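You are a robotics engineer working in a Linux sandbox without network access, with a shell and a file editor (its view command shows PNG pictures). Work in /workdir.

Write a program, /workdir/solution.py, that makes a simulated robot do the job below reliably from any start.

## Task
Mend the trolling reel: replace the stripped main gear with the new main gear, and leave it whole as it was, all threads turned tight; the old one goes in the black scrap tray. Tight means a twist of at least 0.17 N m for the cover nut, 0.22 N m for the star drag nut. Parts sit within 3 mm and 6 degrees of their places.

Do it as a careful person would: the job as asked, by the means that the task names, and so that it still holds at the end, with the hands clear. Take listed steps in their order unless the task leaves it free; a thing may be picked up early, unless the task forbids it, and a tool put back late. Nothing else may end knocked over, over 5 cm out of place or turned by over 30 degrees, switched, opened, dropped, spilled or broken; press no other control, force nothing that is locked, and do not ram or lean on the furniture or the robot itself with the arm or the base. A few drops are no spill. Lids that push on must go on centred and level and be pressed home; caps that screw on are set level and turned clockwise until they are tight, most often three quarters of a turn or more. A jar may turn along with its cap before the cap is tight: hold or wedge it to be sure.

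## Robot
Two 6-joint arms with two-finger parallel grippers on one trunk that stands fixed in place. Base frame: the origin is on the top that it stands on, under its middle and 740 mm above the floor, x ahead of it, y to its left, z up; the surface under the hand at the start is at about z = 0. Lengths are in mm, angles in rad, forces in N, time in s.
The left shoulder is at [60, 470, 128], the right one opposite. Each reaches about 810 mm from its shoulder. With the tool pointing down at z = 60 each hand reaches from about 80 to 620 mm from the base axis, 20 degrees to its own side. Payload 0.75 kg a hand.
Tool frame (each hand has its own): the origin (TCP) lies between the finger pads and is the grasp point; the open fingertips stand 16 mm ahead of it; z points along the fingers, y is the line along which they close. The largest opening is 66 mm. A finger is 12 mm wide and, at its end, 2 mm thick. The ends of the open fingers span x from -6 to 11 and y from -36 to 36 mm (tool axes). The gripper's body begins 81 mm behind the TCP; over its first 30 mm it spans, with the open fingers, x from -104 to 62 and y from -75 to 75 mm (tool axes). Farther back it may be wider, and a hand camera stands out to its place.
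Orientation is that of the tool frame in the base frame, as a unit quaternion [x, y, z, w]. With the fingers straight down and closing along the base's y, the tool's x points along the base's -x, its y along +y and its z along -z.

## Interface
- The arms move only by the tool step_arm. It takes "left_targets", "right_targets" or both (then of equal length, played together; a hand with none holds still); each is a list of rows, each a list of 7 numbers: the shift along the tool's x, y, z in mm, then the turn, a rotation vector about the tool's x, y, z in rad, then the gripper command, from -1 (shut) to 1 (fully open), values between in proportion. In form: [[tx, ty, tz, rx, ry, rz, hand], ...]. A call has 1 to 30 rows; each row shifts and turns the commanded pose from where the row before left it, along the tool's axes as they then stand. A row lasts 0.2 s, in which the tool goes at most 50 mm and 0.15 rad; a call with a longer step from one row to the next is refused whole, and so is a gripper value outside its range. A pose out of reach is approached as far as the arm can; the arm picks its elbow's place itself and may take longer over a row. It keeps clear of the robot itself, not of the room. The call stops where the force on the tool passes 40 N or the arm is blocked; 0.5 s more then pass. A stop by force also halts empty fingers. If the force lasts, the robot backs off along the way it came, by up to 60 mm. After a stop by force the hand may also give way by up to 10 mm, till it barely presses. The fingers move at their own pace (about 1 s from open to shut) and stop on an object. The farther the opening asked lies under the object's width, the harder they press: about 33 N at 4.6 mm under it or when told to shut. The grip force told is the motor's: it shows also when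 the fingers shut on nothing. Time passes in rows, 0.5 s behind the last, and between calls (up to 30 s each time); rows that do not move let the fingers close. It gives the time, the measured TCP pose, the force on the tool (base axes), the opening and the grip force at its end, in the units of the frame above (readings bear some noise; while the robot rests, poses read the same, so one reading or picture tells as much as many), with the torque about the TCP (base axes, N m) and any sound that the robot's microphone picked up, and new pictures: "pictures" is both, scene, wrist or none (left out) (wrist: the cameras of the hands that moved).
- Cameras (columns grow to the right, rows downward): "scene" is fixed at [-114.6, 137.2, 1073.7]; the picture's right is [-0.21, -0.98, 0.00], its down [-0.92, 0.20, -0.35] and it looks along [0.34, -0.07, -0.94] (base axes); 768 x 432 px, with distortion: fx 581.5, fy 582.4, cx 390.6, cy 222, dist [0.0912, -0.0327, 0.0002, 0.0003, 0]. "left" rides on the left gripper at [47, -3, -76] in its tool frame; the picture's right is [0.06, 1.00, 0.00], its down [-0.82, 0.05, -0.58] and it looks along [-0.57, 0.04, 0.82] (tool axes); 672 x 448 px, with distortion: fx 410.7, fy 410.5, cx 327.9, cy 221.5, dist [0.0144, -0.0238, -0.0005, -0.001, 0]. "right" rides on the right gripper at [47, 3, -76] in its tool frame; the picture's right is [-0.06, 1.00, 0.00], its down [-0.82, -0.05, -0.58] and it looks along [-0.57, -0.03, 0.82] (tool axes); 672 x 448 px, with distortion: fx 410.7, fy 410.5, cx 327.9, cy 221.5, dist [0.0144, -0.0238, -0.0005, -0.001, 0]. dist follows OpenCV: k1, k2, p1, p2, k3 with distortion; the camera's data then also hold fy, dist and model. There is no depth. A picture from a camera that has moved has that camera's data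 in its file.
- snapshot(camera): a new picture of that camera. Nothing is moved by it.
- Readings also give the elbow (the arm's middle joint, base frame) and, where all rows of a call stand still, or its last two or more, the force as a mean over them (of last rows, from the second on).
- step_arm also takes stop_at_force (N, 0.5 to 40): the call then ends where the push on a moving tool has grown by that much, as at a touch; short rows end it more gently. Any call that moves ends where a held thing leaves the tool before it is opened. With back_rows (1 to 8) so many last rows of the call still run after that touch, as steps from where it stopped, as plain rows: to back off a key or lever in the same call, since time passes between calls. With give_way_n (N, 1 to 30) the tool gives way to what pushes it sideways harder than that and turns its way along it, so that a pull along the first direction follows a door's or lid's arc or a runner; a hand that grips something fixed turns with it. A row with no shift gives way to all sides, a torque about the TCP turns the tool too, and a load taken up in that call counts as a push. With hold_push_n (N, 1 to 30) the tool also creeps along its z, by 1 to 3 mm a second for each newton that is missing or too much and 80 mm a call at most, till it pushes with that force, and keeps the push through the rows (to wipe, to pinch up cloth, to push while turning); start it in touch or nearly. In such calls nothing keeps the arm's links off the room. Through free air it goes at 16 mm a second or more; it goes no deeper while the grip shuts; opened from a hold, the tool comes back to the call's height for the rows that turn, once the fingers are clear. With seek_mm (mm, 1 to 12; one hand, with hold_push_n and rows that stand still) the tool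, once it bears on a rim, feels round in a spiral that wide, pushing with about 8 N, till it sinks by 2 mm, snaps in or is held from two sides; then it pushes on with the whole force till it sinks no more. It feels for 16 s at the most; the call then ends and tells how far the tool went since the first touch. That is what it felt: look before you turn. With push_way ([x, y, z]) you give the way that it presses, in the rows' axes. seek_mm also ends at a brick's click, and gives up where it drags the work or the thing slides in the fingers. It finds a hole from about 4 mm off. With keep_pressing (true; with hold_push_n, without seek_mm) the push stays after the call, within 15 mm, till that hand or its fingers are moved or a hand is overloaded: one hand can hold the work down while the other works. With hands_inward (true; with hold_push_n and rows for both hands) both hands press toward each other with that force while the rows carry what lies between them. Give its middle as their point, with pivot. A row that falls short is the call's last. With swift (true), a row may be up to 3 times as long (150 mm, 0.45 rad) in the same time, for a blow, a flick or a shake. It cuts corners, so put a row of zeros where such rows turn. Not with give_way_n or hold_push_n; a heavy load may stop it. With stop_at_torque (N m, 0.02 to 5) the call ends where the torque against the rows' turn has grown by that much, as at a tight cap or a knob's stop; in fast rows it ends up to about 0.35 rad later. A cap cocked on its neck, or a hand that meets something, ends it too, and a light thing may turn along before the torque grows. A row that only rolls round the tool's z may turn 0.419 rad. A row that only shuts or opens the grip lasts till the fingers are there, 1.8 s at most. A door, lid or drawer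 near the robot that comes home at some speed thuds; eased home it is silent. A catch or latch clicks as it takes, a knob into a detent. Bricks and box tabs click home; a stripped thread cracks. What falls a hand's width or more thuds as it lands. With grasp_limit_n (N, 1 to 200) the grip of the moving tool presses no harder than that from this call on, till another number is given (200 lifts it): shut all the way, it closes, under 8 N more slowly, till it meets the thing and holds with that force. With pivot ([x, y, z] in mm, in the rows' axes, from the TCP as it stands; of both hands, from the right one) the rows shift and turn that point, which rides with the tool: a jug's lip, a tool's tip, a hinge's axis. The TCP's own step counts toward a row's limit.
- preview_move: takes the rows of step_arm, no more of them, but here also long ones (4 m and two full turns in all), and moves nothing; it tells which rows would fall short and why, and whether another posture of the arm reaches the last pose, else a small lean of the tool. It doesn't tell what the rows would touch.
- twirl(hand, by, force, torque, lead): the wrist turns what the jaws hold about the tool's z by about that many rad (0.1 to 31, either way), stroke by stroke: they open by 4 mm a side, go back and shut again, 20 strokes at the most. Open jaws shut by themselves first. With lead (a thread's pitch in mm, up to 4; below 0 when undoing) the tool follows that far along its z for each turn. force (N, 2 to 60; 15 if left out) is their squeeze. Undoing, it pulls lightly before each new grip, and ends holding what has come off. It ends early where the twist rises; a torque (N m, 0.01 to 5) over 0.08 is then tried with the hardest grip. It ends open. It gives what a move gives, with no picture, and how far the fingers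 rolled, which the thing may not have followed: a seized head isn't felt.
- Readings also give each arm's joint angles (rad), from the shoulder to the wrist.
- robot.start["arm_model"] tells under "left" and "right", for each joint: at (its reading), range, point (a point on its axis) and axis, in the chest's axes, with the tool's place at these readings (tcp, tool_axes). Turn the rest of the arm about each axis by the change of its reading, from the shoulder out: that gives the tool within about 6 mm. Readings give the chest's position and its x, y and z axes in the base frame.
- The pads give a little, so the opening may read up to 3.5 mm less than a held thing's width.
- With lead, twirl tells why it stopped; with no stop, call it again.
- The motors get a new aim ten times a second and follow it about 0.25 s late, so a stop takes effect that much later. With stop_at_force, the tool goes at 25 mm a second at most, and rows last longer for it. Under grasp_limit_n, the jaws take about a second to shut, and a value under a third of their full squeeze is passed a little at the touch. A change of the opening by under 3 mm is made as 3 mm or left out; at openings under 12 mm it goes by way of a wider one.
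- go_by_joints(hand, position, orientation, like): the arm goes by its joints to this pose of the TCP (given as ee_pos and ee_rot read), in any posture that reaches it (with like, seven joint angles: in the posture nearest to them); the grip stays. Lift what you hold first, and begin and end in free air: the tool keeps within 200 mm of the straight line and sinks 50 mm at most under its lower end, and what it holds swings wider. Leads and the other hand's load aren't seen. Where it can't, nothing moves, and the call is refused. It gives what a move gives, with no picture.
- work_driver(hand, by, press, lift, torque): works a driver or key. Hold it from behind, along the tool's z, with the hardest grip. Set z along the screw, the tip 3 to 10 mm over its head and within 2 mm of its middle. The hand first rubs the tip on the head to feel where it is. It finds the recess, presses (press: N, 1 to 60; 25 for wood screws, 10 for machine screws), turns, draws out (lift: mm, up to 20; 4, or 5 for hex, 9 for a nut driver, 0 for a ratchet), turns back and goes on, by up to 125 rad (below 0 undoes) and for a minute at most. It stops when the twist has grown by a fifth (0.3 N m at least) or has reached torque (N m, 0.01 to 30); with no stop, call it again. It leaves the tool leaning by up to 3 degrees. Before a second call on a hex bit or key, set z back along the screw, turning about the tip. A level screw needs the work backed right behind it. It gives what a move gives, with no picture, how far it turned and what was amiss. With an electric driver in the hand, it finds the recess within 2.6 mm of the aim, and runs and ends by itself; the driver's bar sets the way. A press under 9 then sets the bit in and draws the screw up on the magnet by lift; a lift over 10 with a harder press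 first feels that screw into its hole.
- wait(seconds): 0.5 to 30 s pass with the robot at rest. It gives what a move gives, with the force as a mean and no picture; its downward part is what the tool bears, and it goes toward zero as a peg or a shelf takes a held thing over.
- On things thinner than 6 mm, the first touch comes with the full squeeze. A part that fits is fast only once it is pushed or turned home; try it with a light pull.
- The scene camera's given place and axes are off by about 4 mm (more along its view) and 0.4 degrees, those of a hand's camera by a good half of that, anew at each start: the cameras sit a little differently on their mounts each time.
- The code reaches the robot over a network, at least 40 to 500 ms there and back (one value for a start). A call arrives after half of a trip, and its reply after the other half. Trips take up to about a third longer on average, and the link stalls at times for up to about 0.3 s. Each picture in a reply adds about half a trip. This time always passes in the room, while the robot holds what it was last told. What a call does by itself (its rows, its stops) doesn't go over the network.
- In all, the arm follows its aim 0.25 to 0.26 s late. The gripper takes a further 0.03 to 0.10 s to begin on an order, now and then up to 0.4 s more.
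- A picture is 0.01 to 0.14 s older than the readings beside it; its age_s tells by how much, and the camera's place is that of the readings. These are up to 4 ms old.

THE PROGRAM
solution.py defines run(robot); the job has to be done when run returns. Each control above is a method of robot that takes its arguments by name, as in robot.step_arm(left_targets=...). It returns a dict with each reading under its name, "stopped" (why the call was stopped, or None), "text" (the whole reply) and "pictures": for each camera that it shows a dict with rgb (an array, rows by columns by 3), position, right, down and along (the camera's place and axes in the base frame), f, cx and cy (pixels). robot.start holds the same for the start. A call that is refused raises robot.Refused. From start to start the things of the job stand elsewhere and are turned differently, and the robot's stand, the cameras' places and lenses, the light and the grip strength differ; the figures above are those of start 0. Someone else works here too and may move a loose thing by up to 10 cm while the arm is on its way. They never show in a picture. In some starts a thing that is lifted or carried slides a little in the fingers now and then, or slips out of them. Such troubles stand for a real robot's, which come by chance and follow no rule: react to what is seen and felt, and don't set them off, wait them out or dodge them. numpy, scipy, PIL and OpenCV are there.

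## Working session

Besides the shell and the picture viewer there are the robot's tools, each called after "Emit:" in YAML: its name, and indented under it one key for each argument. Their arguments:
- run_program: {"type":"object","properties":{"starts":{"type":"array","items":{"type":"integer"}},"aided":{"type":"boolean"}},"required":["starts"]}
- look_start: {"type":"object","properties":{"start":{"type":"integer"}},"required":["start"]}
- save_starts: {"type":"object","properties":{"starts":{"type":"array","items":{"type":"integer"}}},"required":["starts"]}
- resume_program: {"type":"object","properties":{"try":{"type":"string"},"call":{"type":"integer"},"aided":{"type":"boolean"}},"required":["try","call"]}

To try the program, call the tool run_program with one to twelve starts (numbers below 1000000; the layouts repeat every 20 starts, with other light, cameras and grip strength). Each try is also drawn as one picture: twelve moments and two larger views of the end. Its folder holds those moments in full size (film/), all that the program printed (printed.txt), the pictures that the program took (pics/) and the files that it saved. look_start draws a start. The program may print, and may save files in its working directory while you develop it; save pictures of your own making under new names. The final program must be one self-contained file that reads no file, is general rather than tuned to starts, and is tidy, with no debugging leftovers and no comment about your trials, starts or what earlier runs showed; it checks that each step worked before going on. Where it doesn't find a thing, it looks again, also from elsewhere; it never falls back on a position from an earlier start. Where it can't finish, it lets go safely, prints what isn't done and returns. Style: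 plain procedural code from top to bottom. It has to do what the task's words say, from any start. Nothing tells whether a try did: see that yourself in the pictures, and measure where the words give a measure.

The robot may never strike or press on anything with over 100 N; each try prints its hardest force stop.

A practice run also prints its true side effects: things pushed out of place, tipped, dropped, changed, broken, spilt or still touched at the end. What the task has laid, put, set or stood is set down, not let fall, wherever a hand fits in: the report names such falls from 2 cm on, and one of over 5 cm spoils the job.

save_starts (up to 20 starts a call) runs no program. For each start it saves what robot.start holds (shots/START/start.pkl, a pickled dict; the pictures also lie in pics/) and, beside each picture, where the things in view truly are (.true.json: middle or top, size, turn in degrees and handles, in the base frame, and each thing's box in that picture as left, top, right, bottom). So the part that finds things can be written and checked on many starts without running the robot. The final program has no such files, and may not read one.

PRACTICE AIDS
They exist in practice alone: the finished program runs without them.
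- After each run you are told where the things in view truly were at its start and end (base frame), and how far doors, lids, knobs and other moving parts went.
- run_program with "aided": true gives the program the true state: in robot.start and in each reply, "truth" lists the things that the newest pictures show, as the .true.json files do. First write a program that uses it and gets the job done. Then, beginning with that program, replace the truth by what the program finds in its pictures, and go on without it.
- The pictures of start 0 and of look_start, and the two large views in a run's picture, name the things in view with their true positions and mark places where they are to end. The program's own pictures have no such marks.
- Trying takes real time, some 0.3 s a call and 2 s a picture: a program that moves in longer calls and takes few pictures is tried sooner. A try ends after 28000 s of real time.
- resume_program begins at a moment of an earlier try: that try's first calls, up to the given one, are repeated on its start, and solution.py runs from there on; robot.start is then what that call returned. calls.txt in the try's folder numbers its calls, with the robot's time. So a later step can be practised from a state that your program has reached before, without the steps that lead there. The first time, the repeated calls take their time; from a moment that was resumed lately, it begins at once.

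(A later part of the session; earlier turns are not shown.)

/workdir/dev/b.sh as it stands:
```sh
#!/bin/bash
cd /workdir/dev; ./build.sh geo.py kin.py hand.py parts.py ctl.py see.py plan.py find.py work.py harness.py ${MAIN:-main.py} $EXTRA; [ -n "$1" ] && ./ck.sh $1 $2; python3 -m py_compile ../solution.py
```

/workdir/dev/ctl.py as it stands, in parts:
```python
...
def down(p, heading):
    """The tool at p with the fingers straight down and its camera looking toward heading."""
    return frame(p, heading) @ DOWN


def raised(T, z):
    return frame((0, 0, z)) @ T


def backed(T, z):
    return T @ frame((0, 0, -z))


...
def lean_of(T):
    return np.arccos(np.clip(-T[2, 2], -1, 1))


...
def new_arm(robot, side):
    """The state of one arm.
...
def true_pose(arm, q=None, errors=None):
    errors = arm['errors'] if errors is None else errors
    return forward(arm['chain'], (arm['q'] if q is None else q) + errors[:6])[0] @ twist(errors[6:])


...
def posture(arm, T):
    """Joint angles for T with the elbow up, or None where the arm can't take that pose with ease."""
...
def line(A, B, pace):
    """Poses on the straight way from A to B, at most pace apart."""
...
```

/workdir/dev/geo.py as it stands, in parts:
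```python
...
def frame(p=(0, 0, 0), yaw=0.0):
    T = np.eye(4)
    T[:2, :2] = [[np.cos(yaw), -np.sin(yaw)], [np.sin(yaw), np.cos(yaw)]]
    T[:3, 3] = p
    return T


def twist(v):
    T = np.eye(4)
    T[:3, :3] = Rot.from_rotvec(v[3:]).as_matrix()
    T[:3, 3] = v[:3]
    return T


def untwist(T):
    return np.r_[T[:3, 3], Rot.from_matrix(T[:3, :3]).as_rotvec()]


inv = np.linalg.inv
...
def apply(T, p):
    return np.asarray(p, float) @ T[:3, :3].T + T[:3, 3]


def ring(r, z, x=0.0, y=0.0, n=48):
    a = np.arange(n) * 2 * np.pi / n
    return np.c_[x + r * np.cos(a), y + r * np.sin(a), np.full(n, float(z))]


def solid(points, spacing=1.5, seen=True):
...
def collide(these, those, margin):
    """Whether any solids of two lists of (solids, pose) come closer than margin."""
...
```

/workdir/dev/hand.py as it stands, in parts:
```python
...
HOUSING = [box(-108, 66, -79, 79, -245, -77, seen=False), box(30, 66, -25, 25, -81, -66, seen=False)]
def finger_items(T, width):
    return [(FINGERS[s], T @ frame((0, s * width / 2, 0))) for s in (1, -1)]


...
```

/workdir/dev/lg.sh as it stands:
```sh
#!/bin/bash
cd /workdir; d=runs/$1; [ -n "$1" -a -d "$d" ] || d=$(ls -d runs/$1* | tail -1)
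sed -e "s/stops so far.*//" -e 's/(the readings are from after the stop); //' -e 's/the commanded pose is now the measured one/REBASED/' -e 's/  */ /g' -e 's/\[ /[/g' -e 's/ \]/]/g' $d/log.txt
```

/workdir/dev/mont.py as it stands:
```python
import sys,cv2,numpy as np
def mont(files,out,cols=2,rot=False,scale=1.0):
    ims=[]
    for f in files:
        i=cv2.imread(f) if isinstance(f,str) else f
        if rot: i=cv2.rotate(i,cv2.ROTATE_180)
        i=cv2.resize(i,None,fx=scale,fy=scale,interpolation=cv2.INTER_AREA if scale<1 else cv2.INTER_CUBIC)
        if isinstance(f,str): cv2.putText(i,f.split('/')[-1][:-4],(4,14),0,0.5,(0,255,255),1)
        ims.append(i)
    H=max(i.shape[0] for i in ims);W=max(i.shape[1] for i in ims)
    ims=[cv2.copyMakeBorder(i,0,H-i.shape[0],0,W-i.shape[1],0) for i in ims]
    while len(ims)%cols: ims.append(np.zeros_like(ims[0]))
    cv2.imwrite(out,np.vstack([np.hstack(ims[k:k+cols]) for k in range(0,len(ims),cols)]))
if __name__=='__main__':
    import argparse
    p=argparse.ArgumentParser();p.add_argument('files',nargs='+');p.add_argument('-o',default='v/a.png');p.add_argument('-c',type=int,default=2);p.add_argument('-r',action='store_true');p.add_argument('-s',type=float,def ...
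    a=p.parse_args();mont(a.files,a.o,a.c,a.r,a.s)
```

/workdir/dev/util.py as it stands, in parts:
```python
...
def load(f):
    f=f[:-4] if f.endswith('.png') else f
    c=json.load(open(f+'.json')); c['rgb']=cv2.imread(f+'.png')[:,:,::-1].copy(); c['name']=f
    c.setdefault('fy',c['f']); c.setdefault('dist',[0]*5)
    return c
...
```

```bash
cd /workdir/dev; ./lg.sh 030_start6 | grep -E "search|LOCATED|TROUBLE|GRIP|SABOT|STOP|part |set |see None" | cut -c1-200 | head -50
```

```text
[3] search reel 0.43 [170. -4. -1.] 0; 0.43 [170. -4. -1.] 0; 0.13 [-28. 69. 0.] 0; cpu 50
[7] see None 0 0.28 [2.65 -2.22 2.69 -1.78 -1.93 0.72]
[7] see None 24 0.81 [6.71 -10.27 -2.37 -2.01 0.08 1.03]
[9] see None 0 0.79 [0.8 -0.07 -0.57 0.32 0.12 0.14]
[11] see None 0 0.76 [0.66 0.12 0.11 0.24 -0.09 0.02]
[13] see None 0 0.79 [-1.25 0.37 0.42 -0.09 -0.03 -0.1]
[15] search tray 0.48 [169. -224. -0.] 0; 0.48 [169. -223. 0.] 0; 0.48 [169. -223. 0.] 0; cpu 53
[17] search tray 0.39 [168. -235. -1.] 0; 0.39 [168. -235. -1.] 0; 0.16 [164. -230. 0.] 0; cpu 54
[17] LOCATED tray [167.77 -234.59 -1.37] [-0. -0. 1.] truth ([167.0, -231.0, 15.0], -93.0, 0)
[30] SABOTAGE cap [181.1, -145.4, 250.5]
[30] STOP pad [182.8 -147.7 234.3] z [-0.4 0.] lag [-17.5 139.8 3. 2.6 -2. 87.1] w 33.5 F [2.7 6.7 2.] [-0.12 -0.04 -0.02] roll 1.34 heard: thud
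[30] TROUBLE the crank cap has slipped from the fingers [186.59 -148.32 251.97]
[41] see None 0 0.78 [0.38 -0.26 -0.64 0.01 0.03 -0.06]
[43] search cap 0.62 [72. -86. 18.] 177; 0.61 [71. -85. 0.] 3; 0.29 [68. -78. 10.] 92; cpu 57
[46] search cap 0.57 [73. -85. 18.] 178; 0.56 [72. -84. 1.] 2; 0.26 [75. -93. 9.] 87; cpu 58
[46] LOCATED cap [72.67 -85.24 18.22] [-0.02 0.02 -1.] truth ([71.0, -83.0, 9.0], -51.0, 180)
[46] GRIP right cap False lean -33.0 34.0
[51] part cap 0.86 [0.92 3.4 3.51 -0.06 -2.99 5.78] [73.59 -81.84 21.73]
[55] part cap 0.84 [0.52 0.65 -0.07 0.21 1.38 5.68] [74.11 -81.19 21.66]
[77] set cap -0.5
[81] part cap 0.85 [-1.27 0.55 -0.54 1.25 -0.34 -0.04] [234.87 -556.54 8.39]
[81] GRIP right cap False lean -32.0 34.0
[87] part cap 0.83 [0.25 -2.99 -1. -0.35 0.59 -0.63] [235.12 -559.52 7.39]
[89] part cap 0.83 [0.46 0.5 0.44 0.76 0.07 -0.01] [235.58 -559.02 7.82]
[114] STOP pad [239.6 -553.8 39.8] z [6.6 -42.6] lag [-0.4 -1.3 -79.1 -0.6 -0.1 -0.3] w 17.8 F [-1. 0. 1.3] [-0.06 0.02 -0.03] roll 2.49 right hand out of reach, approached as far as the arm can: row 
[114] set cap 33.6
[114] TROUBLE the crank cap does not come to rest on the table [237.87 -543.09 54.2]
[149] set cap -0.4
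[153] part cap 0.83 [-0.89 1.48 -0.71 0.07 -0.15 -0.02] [224.57 -586.32 -1.19]
[161] see None 0 0.78 [0.11 0.09 -0.12 -0.02 0.02 -0.05]
[161] GRIP right cap True lean -0.0 34.0
[165] part cap 0.85 [-1.93 -1.43 0.74 -0.01 0.06 -0.07] [222.64 -587.75 -0.45]
[168] part cap 0.8 [0.59 -0.21 -0.2 0.01 0.04 0.85] [223.23 -587.96 -0.65]
[184] set cap 0.3
[188] part cap 0.83 [-0.72 -0.43 0.22 -0.01 -0.02 0.42] [223.7 -581.6 -0.81]
[215] set crank -0.2
[219] part crank 0.83 [-0.7 -0.2 -0.42 -0.04 0.04 -0.03] [282.76 -624.5 -2.22]
[305] set star 0.3
[309] part star 0.79 [-0.38 -1.07 -1.04 -0.1 0.3 0.08] [268.59 -465.44 -1.19]
[335] set sleeve -1.7
[339] part sleeve 0.85 [-0.57 -0.04 -0.29 -0.04 -0.05 -0.56] [288.45 -549.72 -2.3]
[511] set nut 1.5
[515] part nut 0.76 [-0.15 -0.34 -1.82 0.05 0.11 0.63] [337.65 -549.19 -2.2]
[528] SABOTAGE cover [166.0, -10.5, 249.9]
[528] STOP pad [0.4 0.2 232.5] z [0.8 -0.2] lag [-0.6 0.8 -65.5 3.1 -0.7 -0.5] w 56.7 F [-2.3 -8.8 -4.7] [0.21 0.01 0.01] roll 1.52
[528] TROUBLE the side cover has slipped from the fingers [171.02 -13.76 250.75]
[539] see None 0 0.51 [2.01 0.47 4.55 0.5 1.71 0.21]
[539] see None 24 0.56 [2.64 0.16 17.4 -0.17 1.26 -1.16]
[540] see None 0 0.52 [2.13 0.48 4.83 0.57 1.75 -0.2]
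[540] see None 24 0.57 [5.13 0.18 14.75 -0.03 4.05 -1.05]
```

```bash
cd /workdir/dev; ./lg.sh 030_start8 | grep -E "TROUBLE|GRIP|STOP|part " | cut -c1-320 | sed -n 6,14p; ./lg.sh 030_start6 | grep -E "^\[114\] STOP" | cut -c150-400;  ./lg.sh 030_start5 | grep -E "LOCATED|TROUBLE" | cut -c1-200; ./lg.sh 030_start5 | grep -B3 LOCATED | tail -4 | cut -c1-200; ./lg.sh 030_start6 | grep -E "search reel" | cut -c1-120 | sed -n 2,8p; python3 vw.py 030_start7:15 030_start6:539 030_start5:46 030_start5:53 -c 2 -s 1 -o
```

```text
[57] TROUBLE the right hand was stopped on its way [227.63 -411.47 42.56]
[69] GRIP right cap False lean -32.0 34.0
[74] part cap 0.8 [-0.36 0.08 -0.39 -0.21 0.04 -0.54] [225.29 -378.96 9.47]
[78] STOP pad [226.2 -398.3 28.4] z [-1.7 30.9] lag [-0.1 4.2 -8.6 -1. -0.4 -0.5] w 33.5 F [1.3 -0.6 2.2] [0.07 0.13 0.12] roll 0.8 right hand out of reach, approached as far as the arm can: row 1 (row 1: the arm would meet the robot's body; short by 3.0 mm and 0.0 rad)
[78] TROUBLE the right hand has met something [226.95 -410.96 41.35]
[82] TROUBLE it found no way there; nothing moved [226.95 -410.96 41.35]
[86] TROUBLE it found no way there; nothing moved [226.95 -410.96 41.35]
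ut of reach, approached as far as the arm can: row 3 (row 3: the arm would meet the robot's body; short by 4.0 mm and 0.017 rad)
[17] LOCATED tray [184.69 -281.22 -1.29] [0. 0. 1.] truth ([189.0, -280.0, 15.0], -86.0, 0)
[31] TROUBLE the crank cap has slipped from the fingers [151.28 -93.67 241.17]
[114] LOCATED cap [498.47 24.22 9.47] [-0.43 0.91 0.] truth ([-994.0, -494.0, -730.0], 43.0, 90)
[114] TROUBLE the hand has no room to take the crank cap [297.01 -468.81 300.9]
[126] TROUBLE the hand has no room to take the crank cap [297.34 -469.31 298.45]
[138] TROUBLE the hand has no room to take the crank cap [297.89 -468.82 299.07]
[150] TROUBLE the hand has no room to take the crank cap [296.11 -468.44 297.28]
[108] search cap 0.00 [224. 267. 9.] 88; 0.00 [229. 265. 9.] 89; 0.00 [226. 258. 0.] 4; cpu 95
[111] search cap 0.00 [41. -515. 0.] 0; 0.00 [42. -472. 0.] 0; 0.00 [134. -719. -0.] 0; cpu 98
[114] search cap 0.00 [200. 257. 18.] 177; 0.00 [191. 259. 9.] 88; 0.00 [199. 247. 10.] 89; cpu 100
[114] LOCATED cap [498.47 24.22 9.47] [-0.43 0.91 0.] truth ([-994.0, -494.0, -730.0], 43.0, 90)
[542] search reel 0.31 [168. -12. -0.] 0; 0.31 [168. -12. -0.] 0; 0.30 [168. -12. -0.] 0; cpu 79
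[554] search reel 0.26 [166. -13. 0.] 0; 0.25 [167. -13. 0.] 0; 0.14 [172. -9. 2.] 0; cpu 85
[566] search reel 0.31 [170. -13. 1.] 0; 0.30 [169. -14. 0.] 0; 0.30 [169. -14. 0.] 0; cpu 90
[579] search reel 0.08 [112. -93. -2.] 0; 0.07 [4. -124. 3.] 0; 0.06 [28. -138. 1.] 0; cpu 96
[582] search reel 0.35 [171. -4. 0.] 0; 0.35 [171. -4. 0.] 0; 0.28 [173. -3. 1.] 0; cpu 110
[594] search reel 0.29 [167. -13. -1.] 0; 0.29 [167. -13. -1.] 0; 0.28 [167. -13. -1.] 0; cpu 115
[606] search reel 0.08 [466. -242. -1.] 0; 0.07 [464. -192. 1.] 0; 0.05 [420. -146. -0.] 0; cpu 119
```

View /workdir/v/a.png

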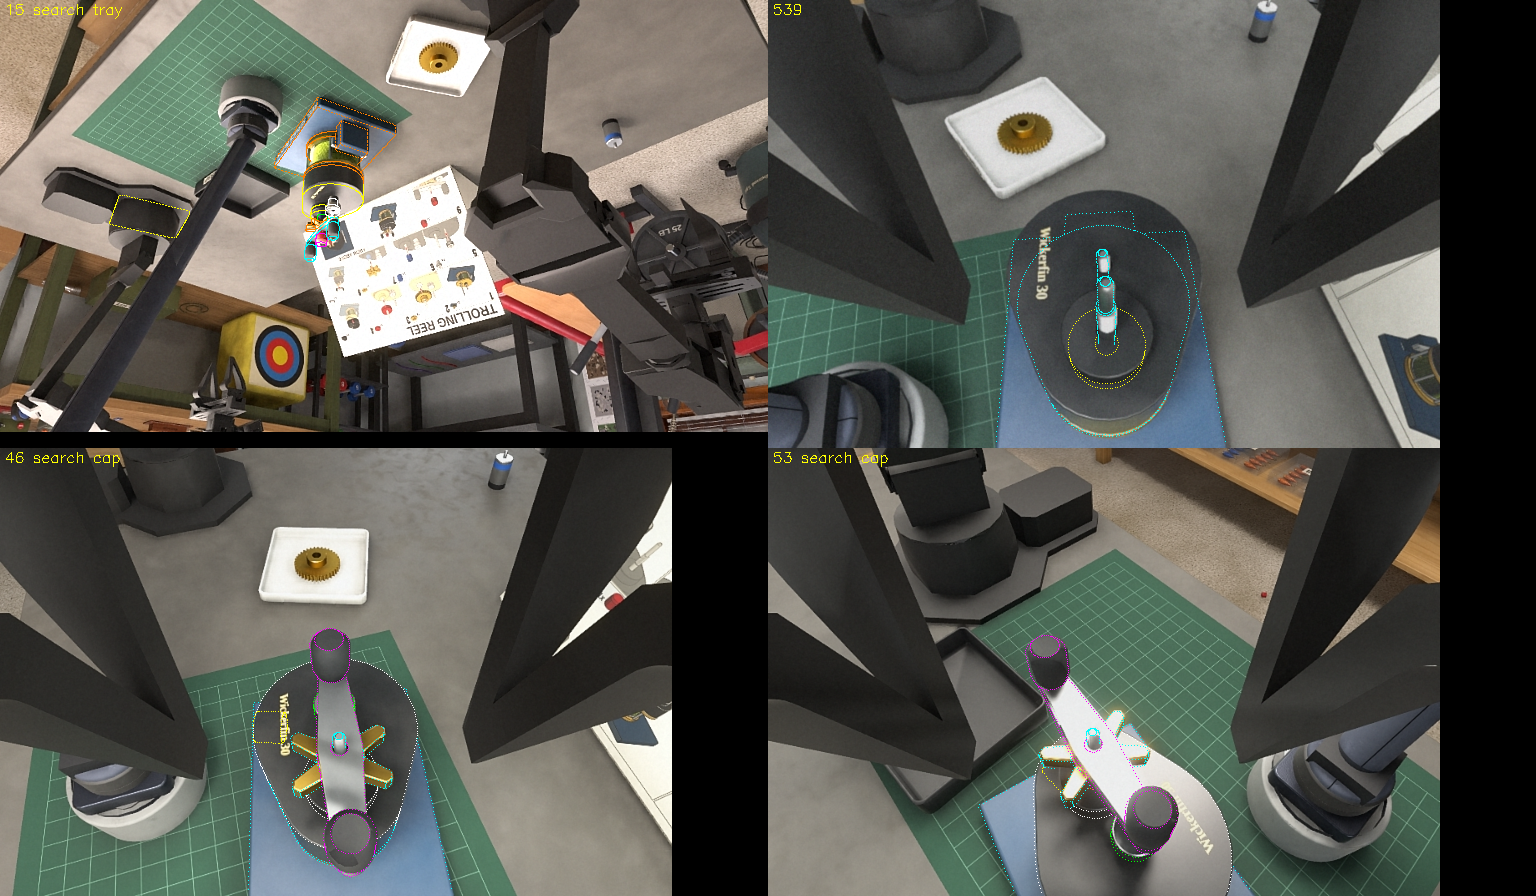

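```bash
cd /workdir/dev; cat > p1.py <<'E'
def run(robot):
    arm = new_arm(robot, 'right'); rng = np.random.default_rng(1); out = []
    print(np.round(arm['chain']['points']).tolist(), np.round(arm['chain']['range'], 2).tolist())
    while len(out) < 900:
        if len(out) < 650:
            r, a = rng.uniform(90, 330), rng.uniform(-1.7, 2.0)
            p = np.r_[arm['shoulder'][:2] + r * np.array([np.cos(a), np.sin(a)]), rng.choice([18, 25, 40, 80, 150, 285])]
        else:
            r, a = rng.uniform(60, 240), rng.uniform(-3.1, 1.2)
            p = np.array([r * np.cos(a), r * np.sin(a), rng.choice([18, 25, 40, 80, 150, 285])])
        T = down(p, rng.uniform(-np.pi, np.pi)) @ twist([0, 0, 0, 0, -rng.choice([0, rng.uniform(-0.61, 0.87)]) * (p[2] < 100), 0])
        q = posture(arm, T)
        if q is None: continue
        path = [true_pose(arm, arm['q'] + (q - arm['q']) * k / 12) for k in range(1, 13)]
        top = posture(arm, raised(T, 120))
        if top is not None: path = [true_pose(arm, arm['q'] + (top - arm['q']) * k / 12) for k in range(1, 13)] + [raised(T, 60), T]
        rows = [[float(v) for v in (*untwist(inv(A) @ B), 0.0)] for A, B in zip([arm['aim']] + path, path)]
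        try: text = robot.preview_move(right_targets=rows)['text']
        except robot.Refused as e: text = 'REFUSED ' + str(e)
        out.append((T, q, len(rows), text))
    pickle.dump((arm, out), open('probe.pkl', 'wb'))
    for t in list(dict.fromkeys(o[3][:400] for o in out))[:4]: print(t)
E
MAIN=p1.py ./b.sh
```

```text
(no output)
```

Emit:
run_program:
  starts: [8]
  aided: true

```text
start 8: the program ran to its end; ended at 102 s after 900 calls; force stops 0; side effects: none; picture: runs/031_start8/film.png
truly, at the start (base frame, mm): trolling reel middle [191.0, -63.0, 96.0], turned -98.0 degrees; new main gear middle [195.0, 238.0, 13.0], turned -94.0 degrees; side cover middle [191.0, -65.0, 117.0], turned -98.0 degrees; reel crank middle [187.0, -93.0, 187.0], turned -98.0 degrees; cover nut middle [192.0, -53.0, 142.0], turned -98.0 degrees; star drag nut middle [187.0, -93.0, 164.0], turned -98.0 degrees; crank cap middle [187.0, -93.0, 189.0], turned -98.0 degrees; black scrap tray top [185.0, -270.0, 4.0], turned -90.0 degrees; black scrap tray middle [185.0, -270.0, 15.0], turned -90.0 degrees; decoy motor middle [530.0, 340.0, 27.0], turned 102.0 degrees; white spares tray middle [195.0, 238.0, 8.0], turned -94.0 degrees; gear change leaflet middle [504.0, -87.0, 133.0], turned -92.0 degrees
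truly, at the end (base frame, mm): trolling reel middle [191.0, -63.0, 96.0], turned -98.0 degrees; new main gear middle [195.0, 238.0, 13.0], turned -94.0 degrees; side cover middle [191.0, -65.0, 117.0], turned -98.0 degrees; reel crank middle [187.0, -93.0, 187.0], turned -98.0 degrees; cover nut middle [192.0, -53.0, 142.0], turned -98.0 degrees; star drag nut middle [187.0, -93.0, 164.0], turned -98.0 degrees; crank cap middle [187.0, -93.0, 189.0], turned -98.0 degrees; black scrap tray top [185.0, -270.0, 4.0], turned -90.0 degrees; black scrap tray middle [185.0, -270.0, 15.0], turned -90.0 degrees; decoy motor middle [530.0, 340.0, 27.0], turned 102.0 degrees; white spares tray middle [195.0, 238.0, 8.0], turned -94.0 degrees; gear change leaflet middle [504.0, -87.0, 133.0], turned -92.0 degrees
[[60.0, -470.0, 80.0], [60.0, -470.0, 128.0], [23.0, -482.0, 432.0], [204.0, -423.0, 494.0], [294.0, -394.0, 525.0], [293.0, -394.0, 420.0]] [[-3.05, 3.05], [-1.82, 1.22], [0.03, 3.11], [-3.05, 3.05], [-1.83, 2.2], [-3.05, 3.05]]
every row is in reach
right hand would fall short: row 14 (row 14: the arm would meet the robot's body; short by 59.0 mm and 0.0 rad; no clear posture reaches the last pose from here; it does with the tool turned by [-0.035, 0.227, 0.14] rad about the base axes)
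right hand would fall short: row 14 (row 14: the arm would meet the robot's body; short by 17.0 mm and 0.0 rad; no clear posture reaches the last pose from here; it does with the tool turned by [-0.367, -0.367, 0.105] rad about the base axes)
right hand would fall short: row 13, 14 (row 13: the arm would meet the robot's body; short by 24.0 mm and 0.0 rad; no clear posture reaches the last pose from here)
```

```bash
cd /workdir/dev; export OMP_NUM_THREADS=1; cat > p2.py <<'E'
from util import *
from plan import *
import re
arm,out=pickle.load(open('/workdir/runs/031_start8/probe.pkl','rb'))
def bad(o):
    if 'every row' in o[3]: return 0
    rows=[int(x) for x in re.findall(r'\d+',o[3].split('(')[0])]
    return 1 if o[2] in rows else 2
B=np.array([bad(o) for o in out]); print(np.bincount(B[:650]),np.bincount(B[650:]))
print(set(re.findall(r'row \d+: ([^;]*);',' '.join(o[3] for o in out))))
def clear(T,ob):
    hand=finger_items(T,33)+[(HOUSING,T)]
    for m in range(-40,100,5):
        if collide(hand,[(ob,frame())],m): return m
    return 100
def cyl(r,z0,z1,x,y): return solid(np.vstack([ring(r,z,x,y,16) for z in (z0,z1)]),seen=False)
if __name__=='__main__':
  base=[cyl(70,0,200,60,-470)]; mast=[cyl(45,0,60,0,0),cyl(20,0,1000,0,0)]
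  rows=[]
  for o,b in zip(out,B):
    T,q=o[:2]; w=backed(T,200)[:3,3]
    rows.append((b,clear(T,base),clear(T,mast),np.linalg.norm((w-arm['shoulder'])[:2]),w[2],np.degrees(lean_of(T)),q[1],q[2],q[4],np.linalg.norm(T[:2,3]-arm['shoulder'][:2]),T[2,3]))
  R=np.array(rows); pickle.dump(R,open('/tmp/R.pkl','wb'))
  print('near base: bad');print(R[:650][B[:650]==1][:,[1,3,4,5,6,7,8,9,10]][:25].round(2))
  for c,name,S in ((1,'base',R[:650]),(2,'mast',R[650:])):
    for lo in range(-40,100,10):
        k=(S[:,c]>=lo)&(S[:,c]<lo+10); print(name,lo,np.bincount(S[k,0].astype(int),minlength=3),end=' | ')
    print(np.bincount(S[S[:,c]==100,0].astype(int),minlength=3))
E
python3 p2.py
```

```text
[629  21] [180  70]
{"the arm would meet the robot's body"}
near base: bad
[[ 15.   170.05 187.36  32.14  -0.2    2.73   0.94 165.13  18.  ]
 [  0.   179.41 270.81  17.44  -0.46   2.56   1.34 120.86  80.  ]
 [ -5.   243.19 159.87  47.6    0.11   2.5    1.32 127.49  25.  ]
 [ -5.   171.69 218.76  14.35  -0.33   2.69   1.01 128.76  25.  ]
 [-15.   230.76 159.26  47.83   0.09   2.55   1.29 126.02  25.  ]
 [ 25.   171.85 198.25  29.98  -0.24   2.72   0.89 182.91  25.  ]
 [ -5.   197.66 205.43  34.19  -0.18   2.62   1.27 101.61  40.  ]
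 [ 20.   212.73 215.32  28.76  -0.17   2.56   1.26 116.75  40.  ]
 [  5.   174.55 218.     0.    -0.31   2.68   0.78 174.55  18.  ]
 [-20.   170.56 225.     0.    -0.35   2.68   0.82 170.56  25.  ]
 [-35.   194.8  184.21  33.79  -0.11   2.66   1.12 121.54  18.  ]
 [-25.   182.2  186.25  32.73  -0.15   2.7    1.09 123.08  18.  ]
 [-30.   199.85 205.86  33.98  -0.18   2.62   1.23 126.84  40.  ]
 [-40.   183.91 204.23  26.34  -0.23   2.67   1.14 104.24  25.  ]
 [-15.   175.01 268.53  19.5   -0.47   2.58   1.28 138.75  80.  ]
 [-40.   174.29 204.82  34.5   -0.26   2.7    1.24 101.02  40.  ]
 [ 10.   173.71 218.98  14.1   -0.32   2.68   0.9  159.97  25.  ]
 [ 10.   217.27 249.12  32.26  -0.26   2.49   1.46 118.05  80.  ]
 [ 10.   199.65 204.71  21.    -0.17   2.62   1.04 137.01  18.  ]
 [-20.   196.83 157.17  48.63   0.02   2.67   1.22 123.54  25.  ]
 [ 30.   195.09 168.83  41.05  -0.04   2.67   1.01 186.51  18.  ]]
base -40 [0 3 0] | base -30 [1 2 0] | base -20 [6 4 0] | base -10 [5 3 0] | base 0 [18  2  0] | base 10 [12  4  0] | base 20 [18  2  0] | base 30 [41  1  0] | base 40 [42  0  0] | base 50 [31  0  0] | base 60 [30  0  0] | base 70 [29  0  0] | base 80 [36  0  0] | base 90 [26  0  0] | [334   0   0]
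mast -40 [ 6 18  0] | mast -30 [8 6 0] | mast -20 [ 9 10  0] | mast -10 [9 5 0] | mast 0 [5 4 0] | mast 10 [17  1  0] | mast 20 [11  6  0] | mast 30 [17  3  0] | mast 40 [16  1  0] | mast 50 [8 1 0] | mast 60 [21  2  0] | mast 70 [13  1  0] | mast 80 [6 2 0] | mast 90 [13  5  0] | [21  5  0]
```

```bash
cd /workdir/dev; export OMP_NUM_THREADS=1; cat > p3.py <<'E'
from p2 import *
R=pickle.load(open('/tmp/R.pkl','rb'))
rows=[]
for o,b,r in list(zip(out,B,R))[650:]:
    T=o[0]; w=backed(T,200)[:2,3]; s=arm['shoulder'][:2]
    t=np.clip(-s@(w-s)/((w-s)@(w-s)),0,1); d=np.linalg.norm(s+t*(w-s))
    rows.append((b,r[2],d,np.linalg.norm(T[:2,3]),T[2,3],r[5]))
A=np.array(rows)
for D in (60,70,80,90,100,110):
    for c in (0,10,20,30,40):
        k=(A[:,2]<D)|(A[:,1]<c); print(D,c,'missed',int((A[~k,0]==1).sum()),'lost',int((A[k,0]==0).sum()),end=' | ')
    print()
k=(A[:,2]<90)|(A[:,1]<10); print(A[~k&(A[:,0]==1)].round())
E
python3 p3.py
```

```text
[629  21] [180  70]
{"the arm would meet the robot's body"}
60 0 missed 31 lost 32 | 60 10 missed 27 lost 37 | 60 20 missed 26 lost 54 | 60 30 missed 20 lost 65 | 60 40 missed 17 lost 82 | 
70 0 missed 31 lost 33 | 70 10 missed 27 lost 38 | 70 20 missed 26 lost 54 | 70 30 missed 20 lost 65 | 70 40 missed 17 lost 82 | 
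80 0 missed 31 lost 34 | 80 10 missed 27 lost 38 | 80 20 missed 26 lost 54 | 80 30 missed 20 lost 65 | 80 40 missed 17 lost 82 | 
90 0 missed 31 lost 37 | 90 10 missed 27 lost 41 | 90 20 missed 26 lost 57 | 90 30 missed 20 lost 68 | 90 40 missed 17 lost 83 | 
100 0 missed 30 lost 39 | 100 10 missed 27 lost 43 | 100 20 missed 26 lost 58 | 100 30 missed 20 lost 69 | 100 40 missed 17 lost 84 | 
110 0 missed 29 lost 44 | 110 10 missed 26 lost 46 | 110 20 missed 25 lost 58 | 110 30 missed 20 lost 69 | 110 40 missed 17 lost 84 | 
[[  1.  90. 209. 215.  40.   0.]
 [  1.  85. 255. 146.  25.  33.]
 [  1.  60. 201. 202.  40.   0.]
 [  1.  20. 142. 153. 150.   0.]
 [  1.  85. 207. 212. 150.   0.]
 [  1. 100. 201. 205. 150.   0.]
 [  1.  15. 127. 128.  18.   0.]
 [  1.  95. 278. 167.  18.  44.]
 [  1. 100. 175. 190.  80.   0.]
 [  1. 100. 218. 218.  80.   0.]
 [  1.  25. 207. 123.  80.  44.]
 [  1.  65. 172. 188.  40.   0.]
 [  1. 100. 241. 237.  80.   9.]
 [  1.  25. 159. 159. 285.   0.]
 [  1.  90. 207. 210.  40.   0.]
 [  1.  70. 229. 127.  25.  45.]
 [  1.  90. 204. 224.  25.   0.]
 [  1.  90. 225. 222.  25.   1.]
 [  1.  35. 197. 151.  40.  14.]
 [  1. 100. 278. 184.  25.  36.]
 [  1.  35. 177. 102.  18.  24.]
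 [  1.  25. 110. 110.  18.   0.]
 [  1.  20. 158.  82.  25.  22.]
 [  1.  50. 148. 189.  40.  17.]
 [  1.  20. 123. 123. 150.   0.]
 [  1.  30. 180. 181. 150.   0.]
 [  1.  45. 174. 174.  25.   0.]]
```

```bash
cd /workdir/dev; export OMP_NUM_THREADS=1; cat > p3.py <<'E'
from p2 import *
R=pickle.load(open('/tmp/R.pkl','rb'))
im=np.full((800,800,3),255,np.uint8)
def px(p): return (int(400-p[1]*1.5),int(400-p[0]*1.5))
for o,b,r in list(zip(out,B,R))[650:]:
    T=o[0]; w=backed(T,150)[:2,3]; c=(0,0,255) if b else (0,160,0)
    cv2.circle(im,px(T[:2,3]),4,c,-1); cv2.line(im,px(T[:2,3]),px(w),c,1); cv2.line(im,px(T[:2,3]),px(apply(T,(-15,0,0))),(0,0,0),1)
    if b and r[2]>=10 and T[0,3]>0: print(T[:3,3].round(),r[2],o[3][28:100])
cv2.circle(im,px((0,0)),68,(255,0,0),1); cv2.imwrite('/workdir/v/a.png',im)
E
python3 p3.py
```

```text
[629  21] [180  70]
{"the arm would meet the robot's body"}
```

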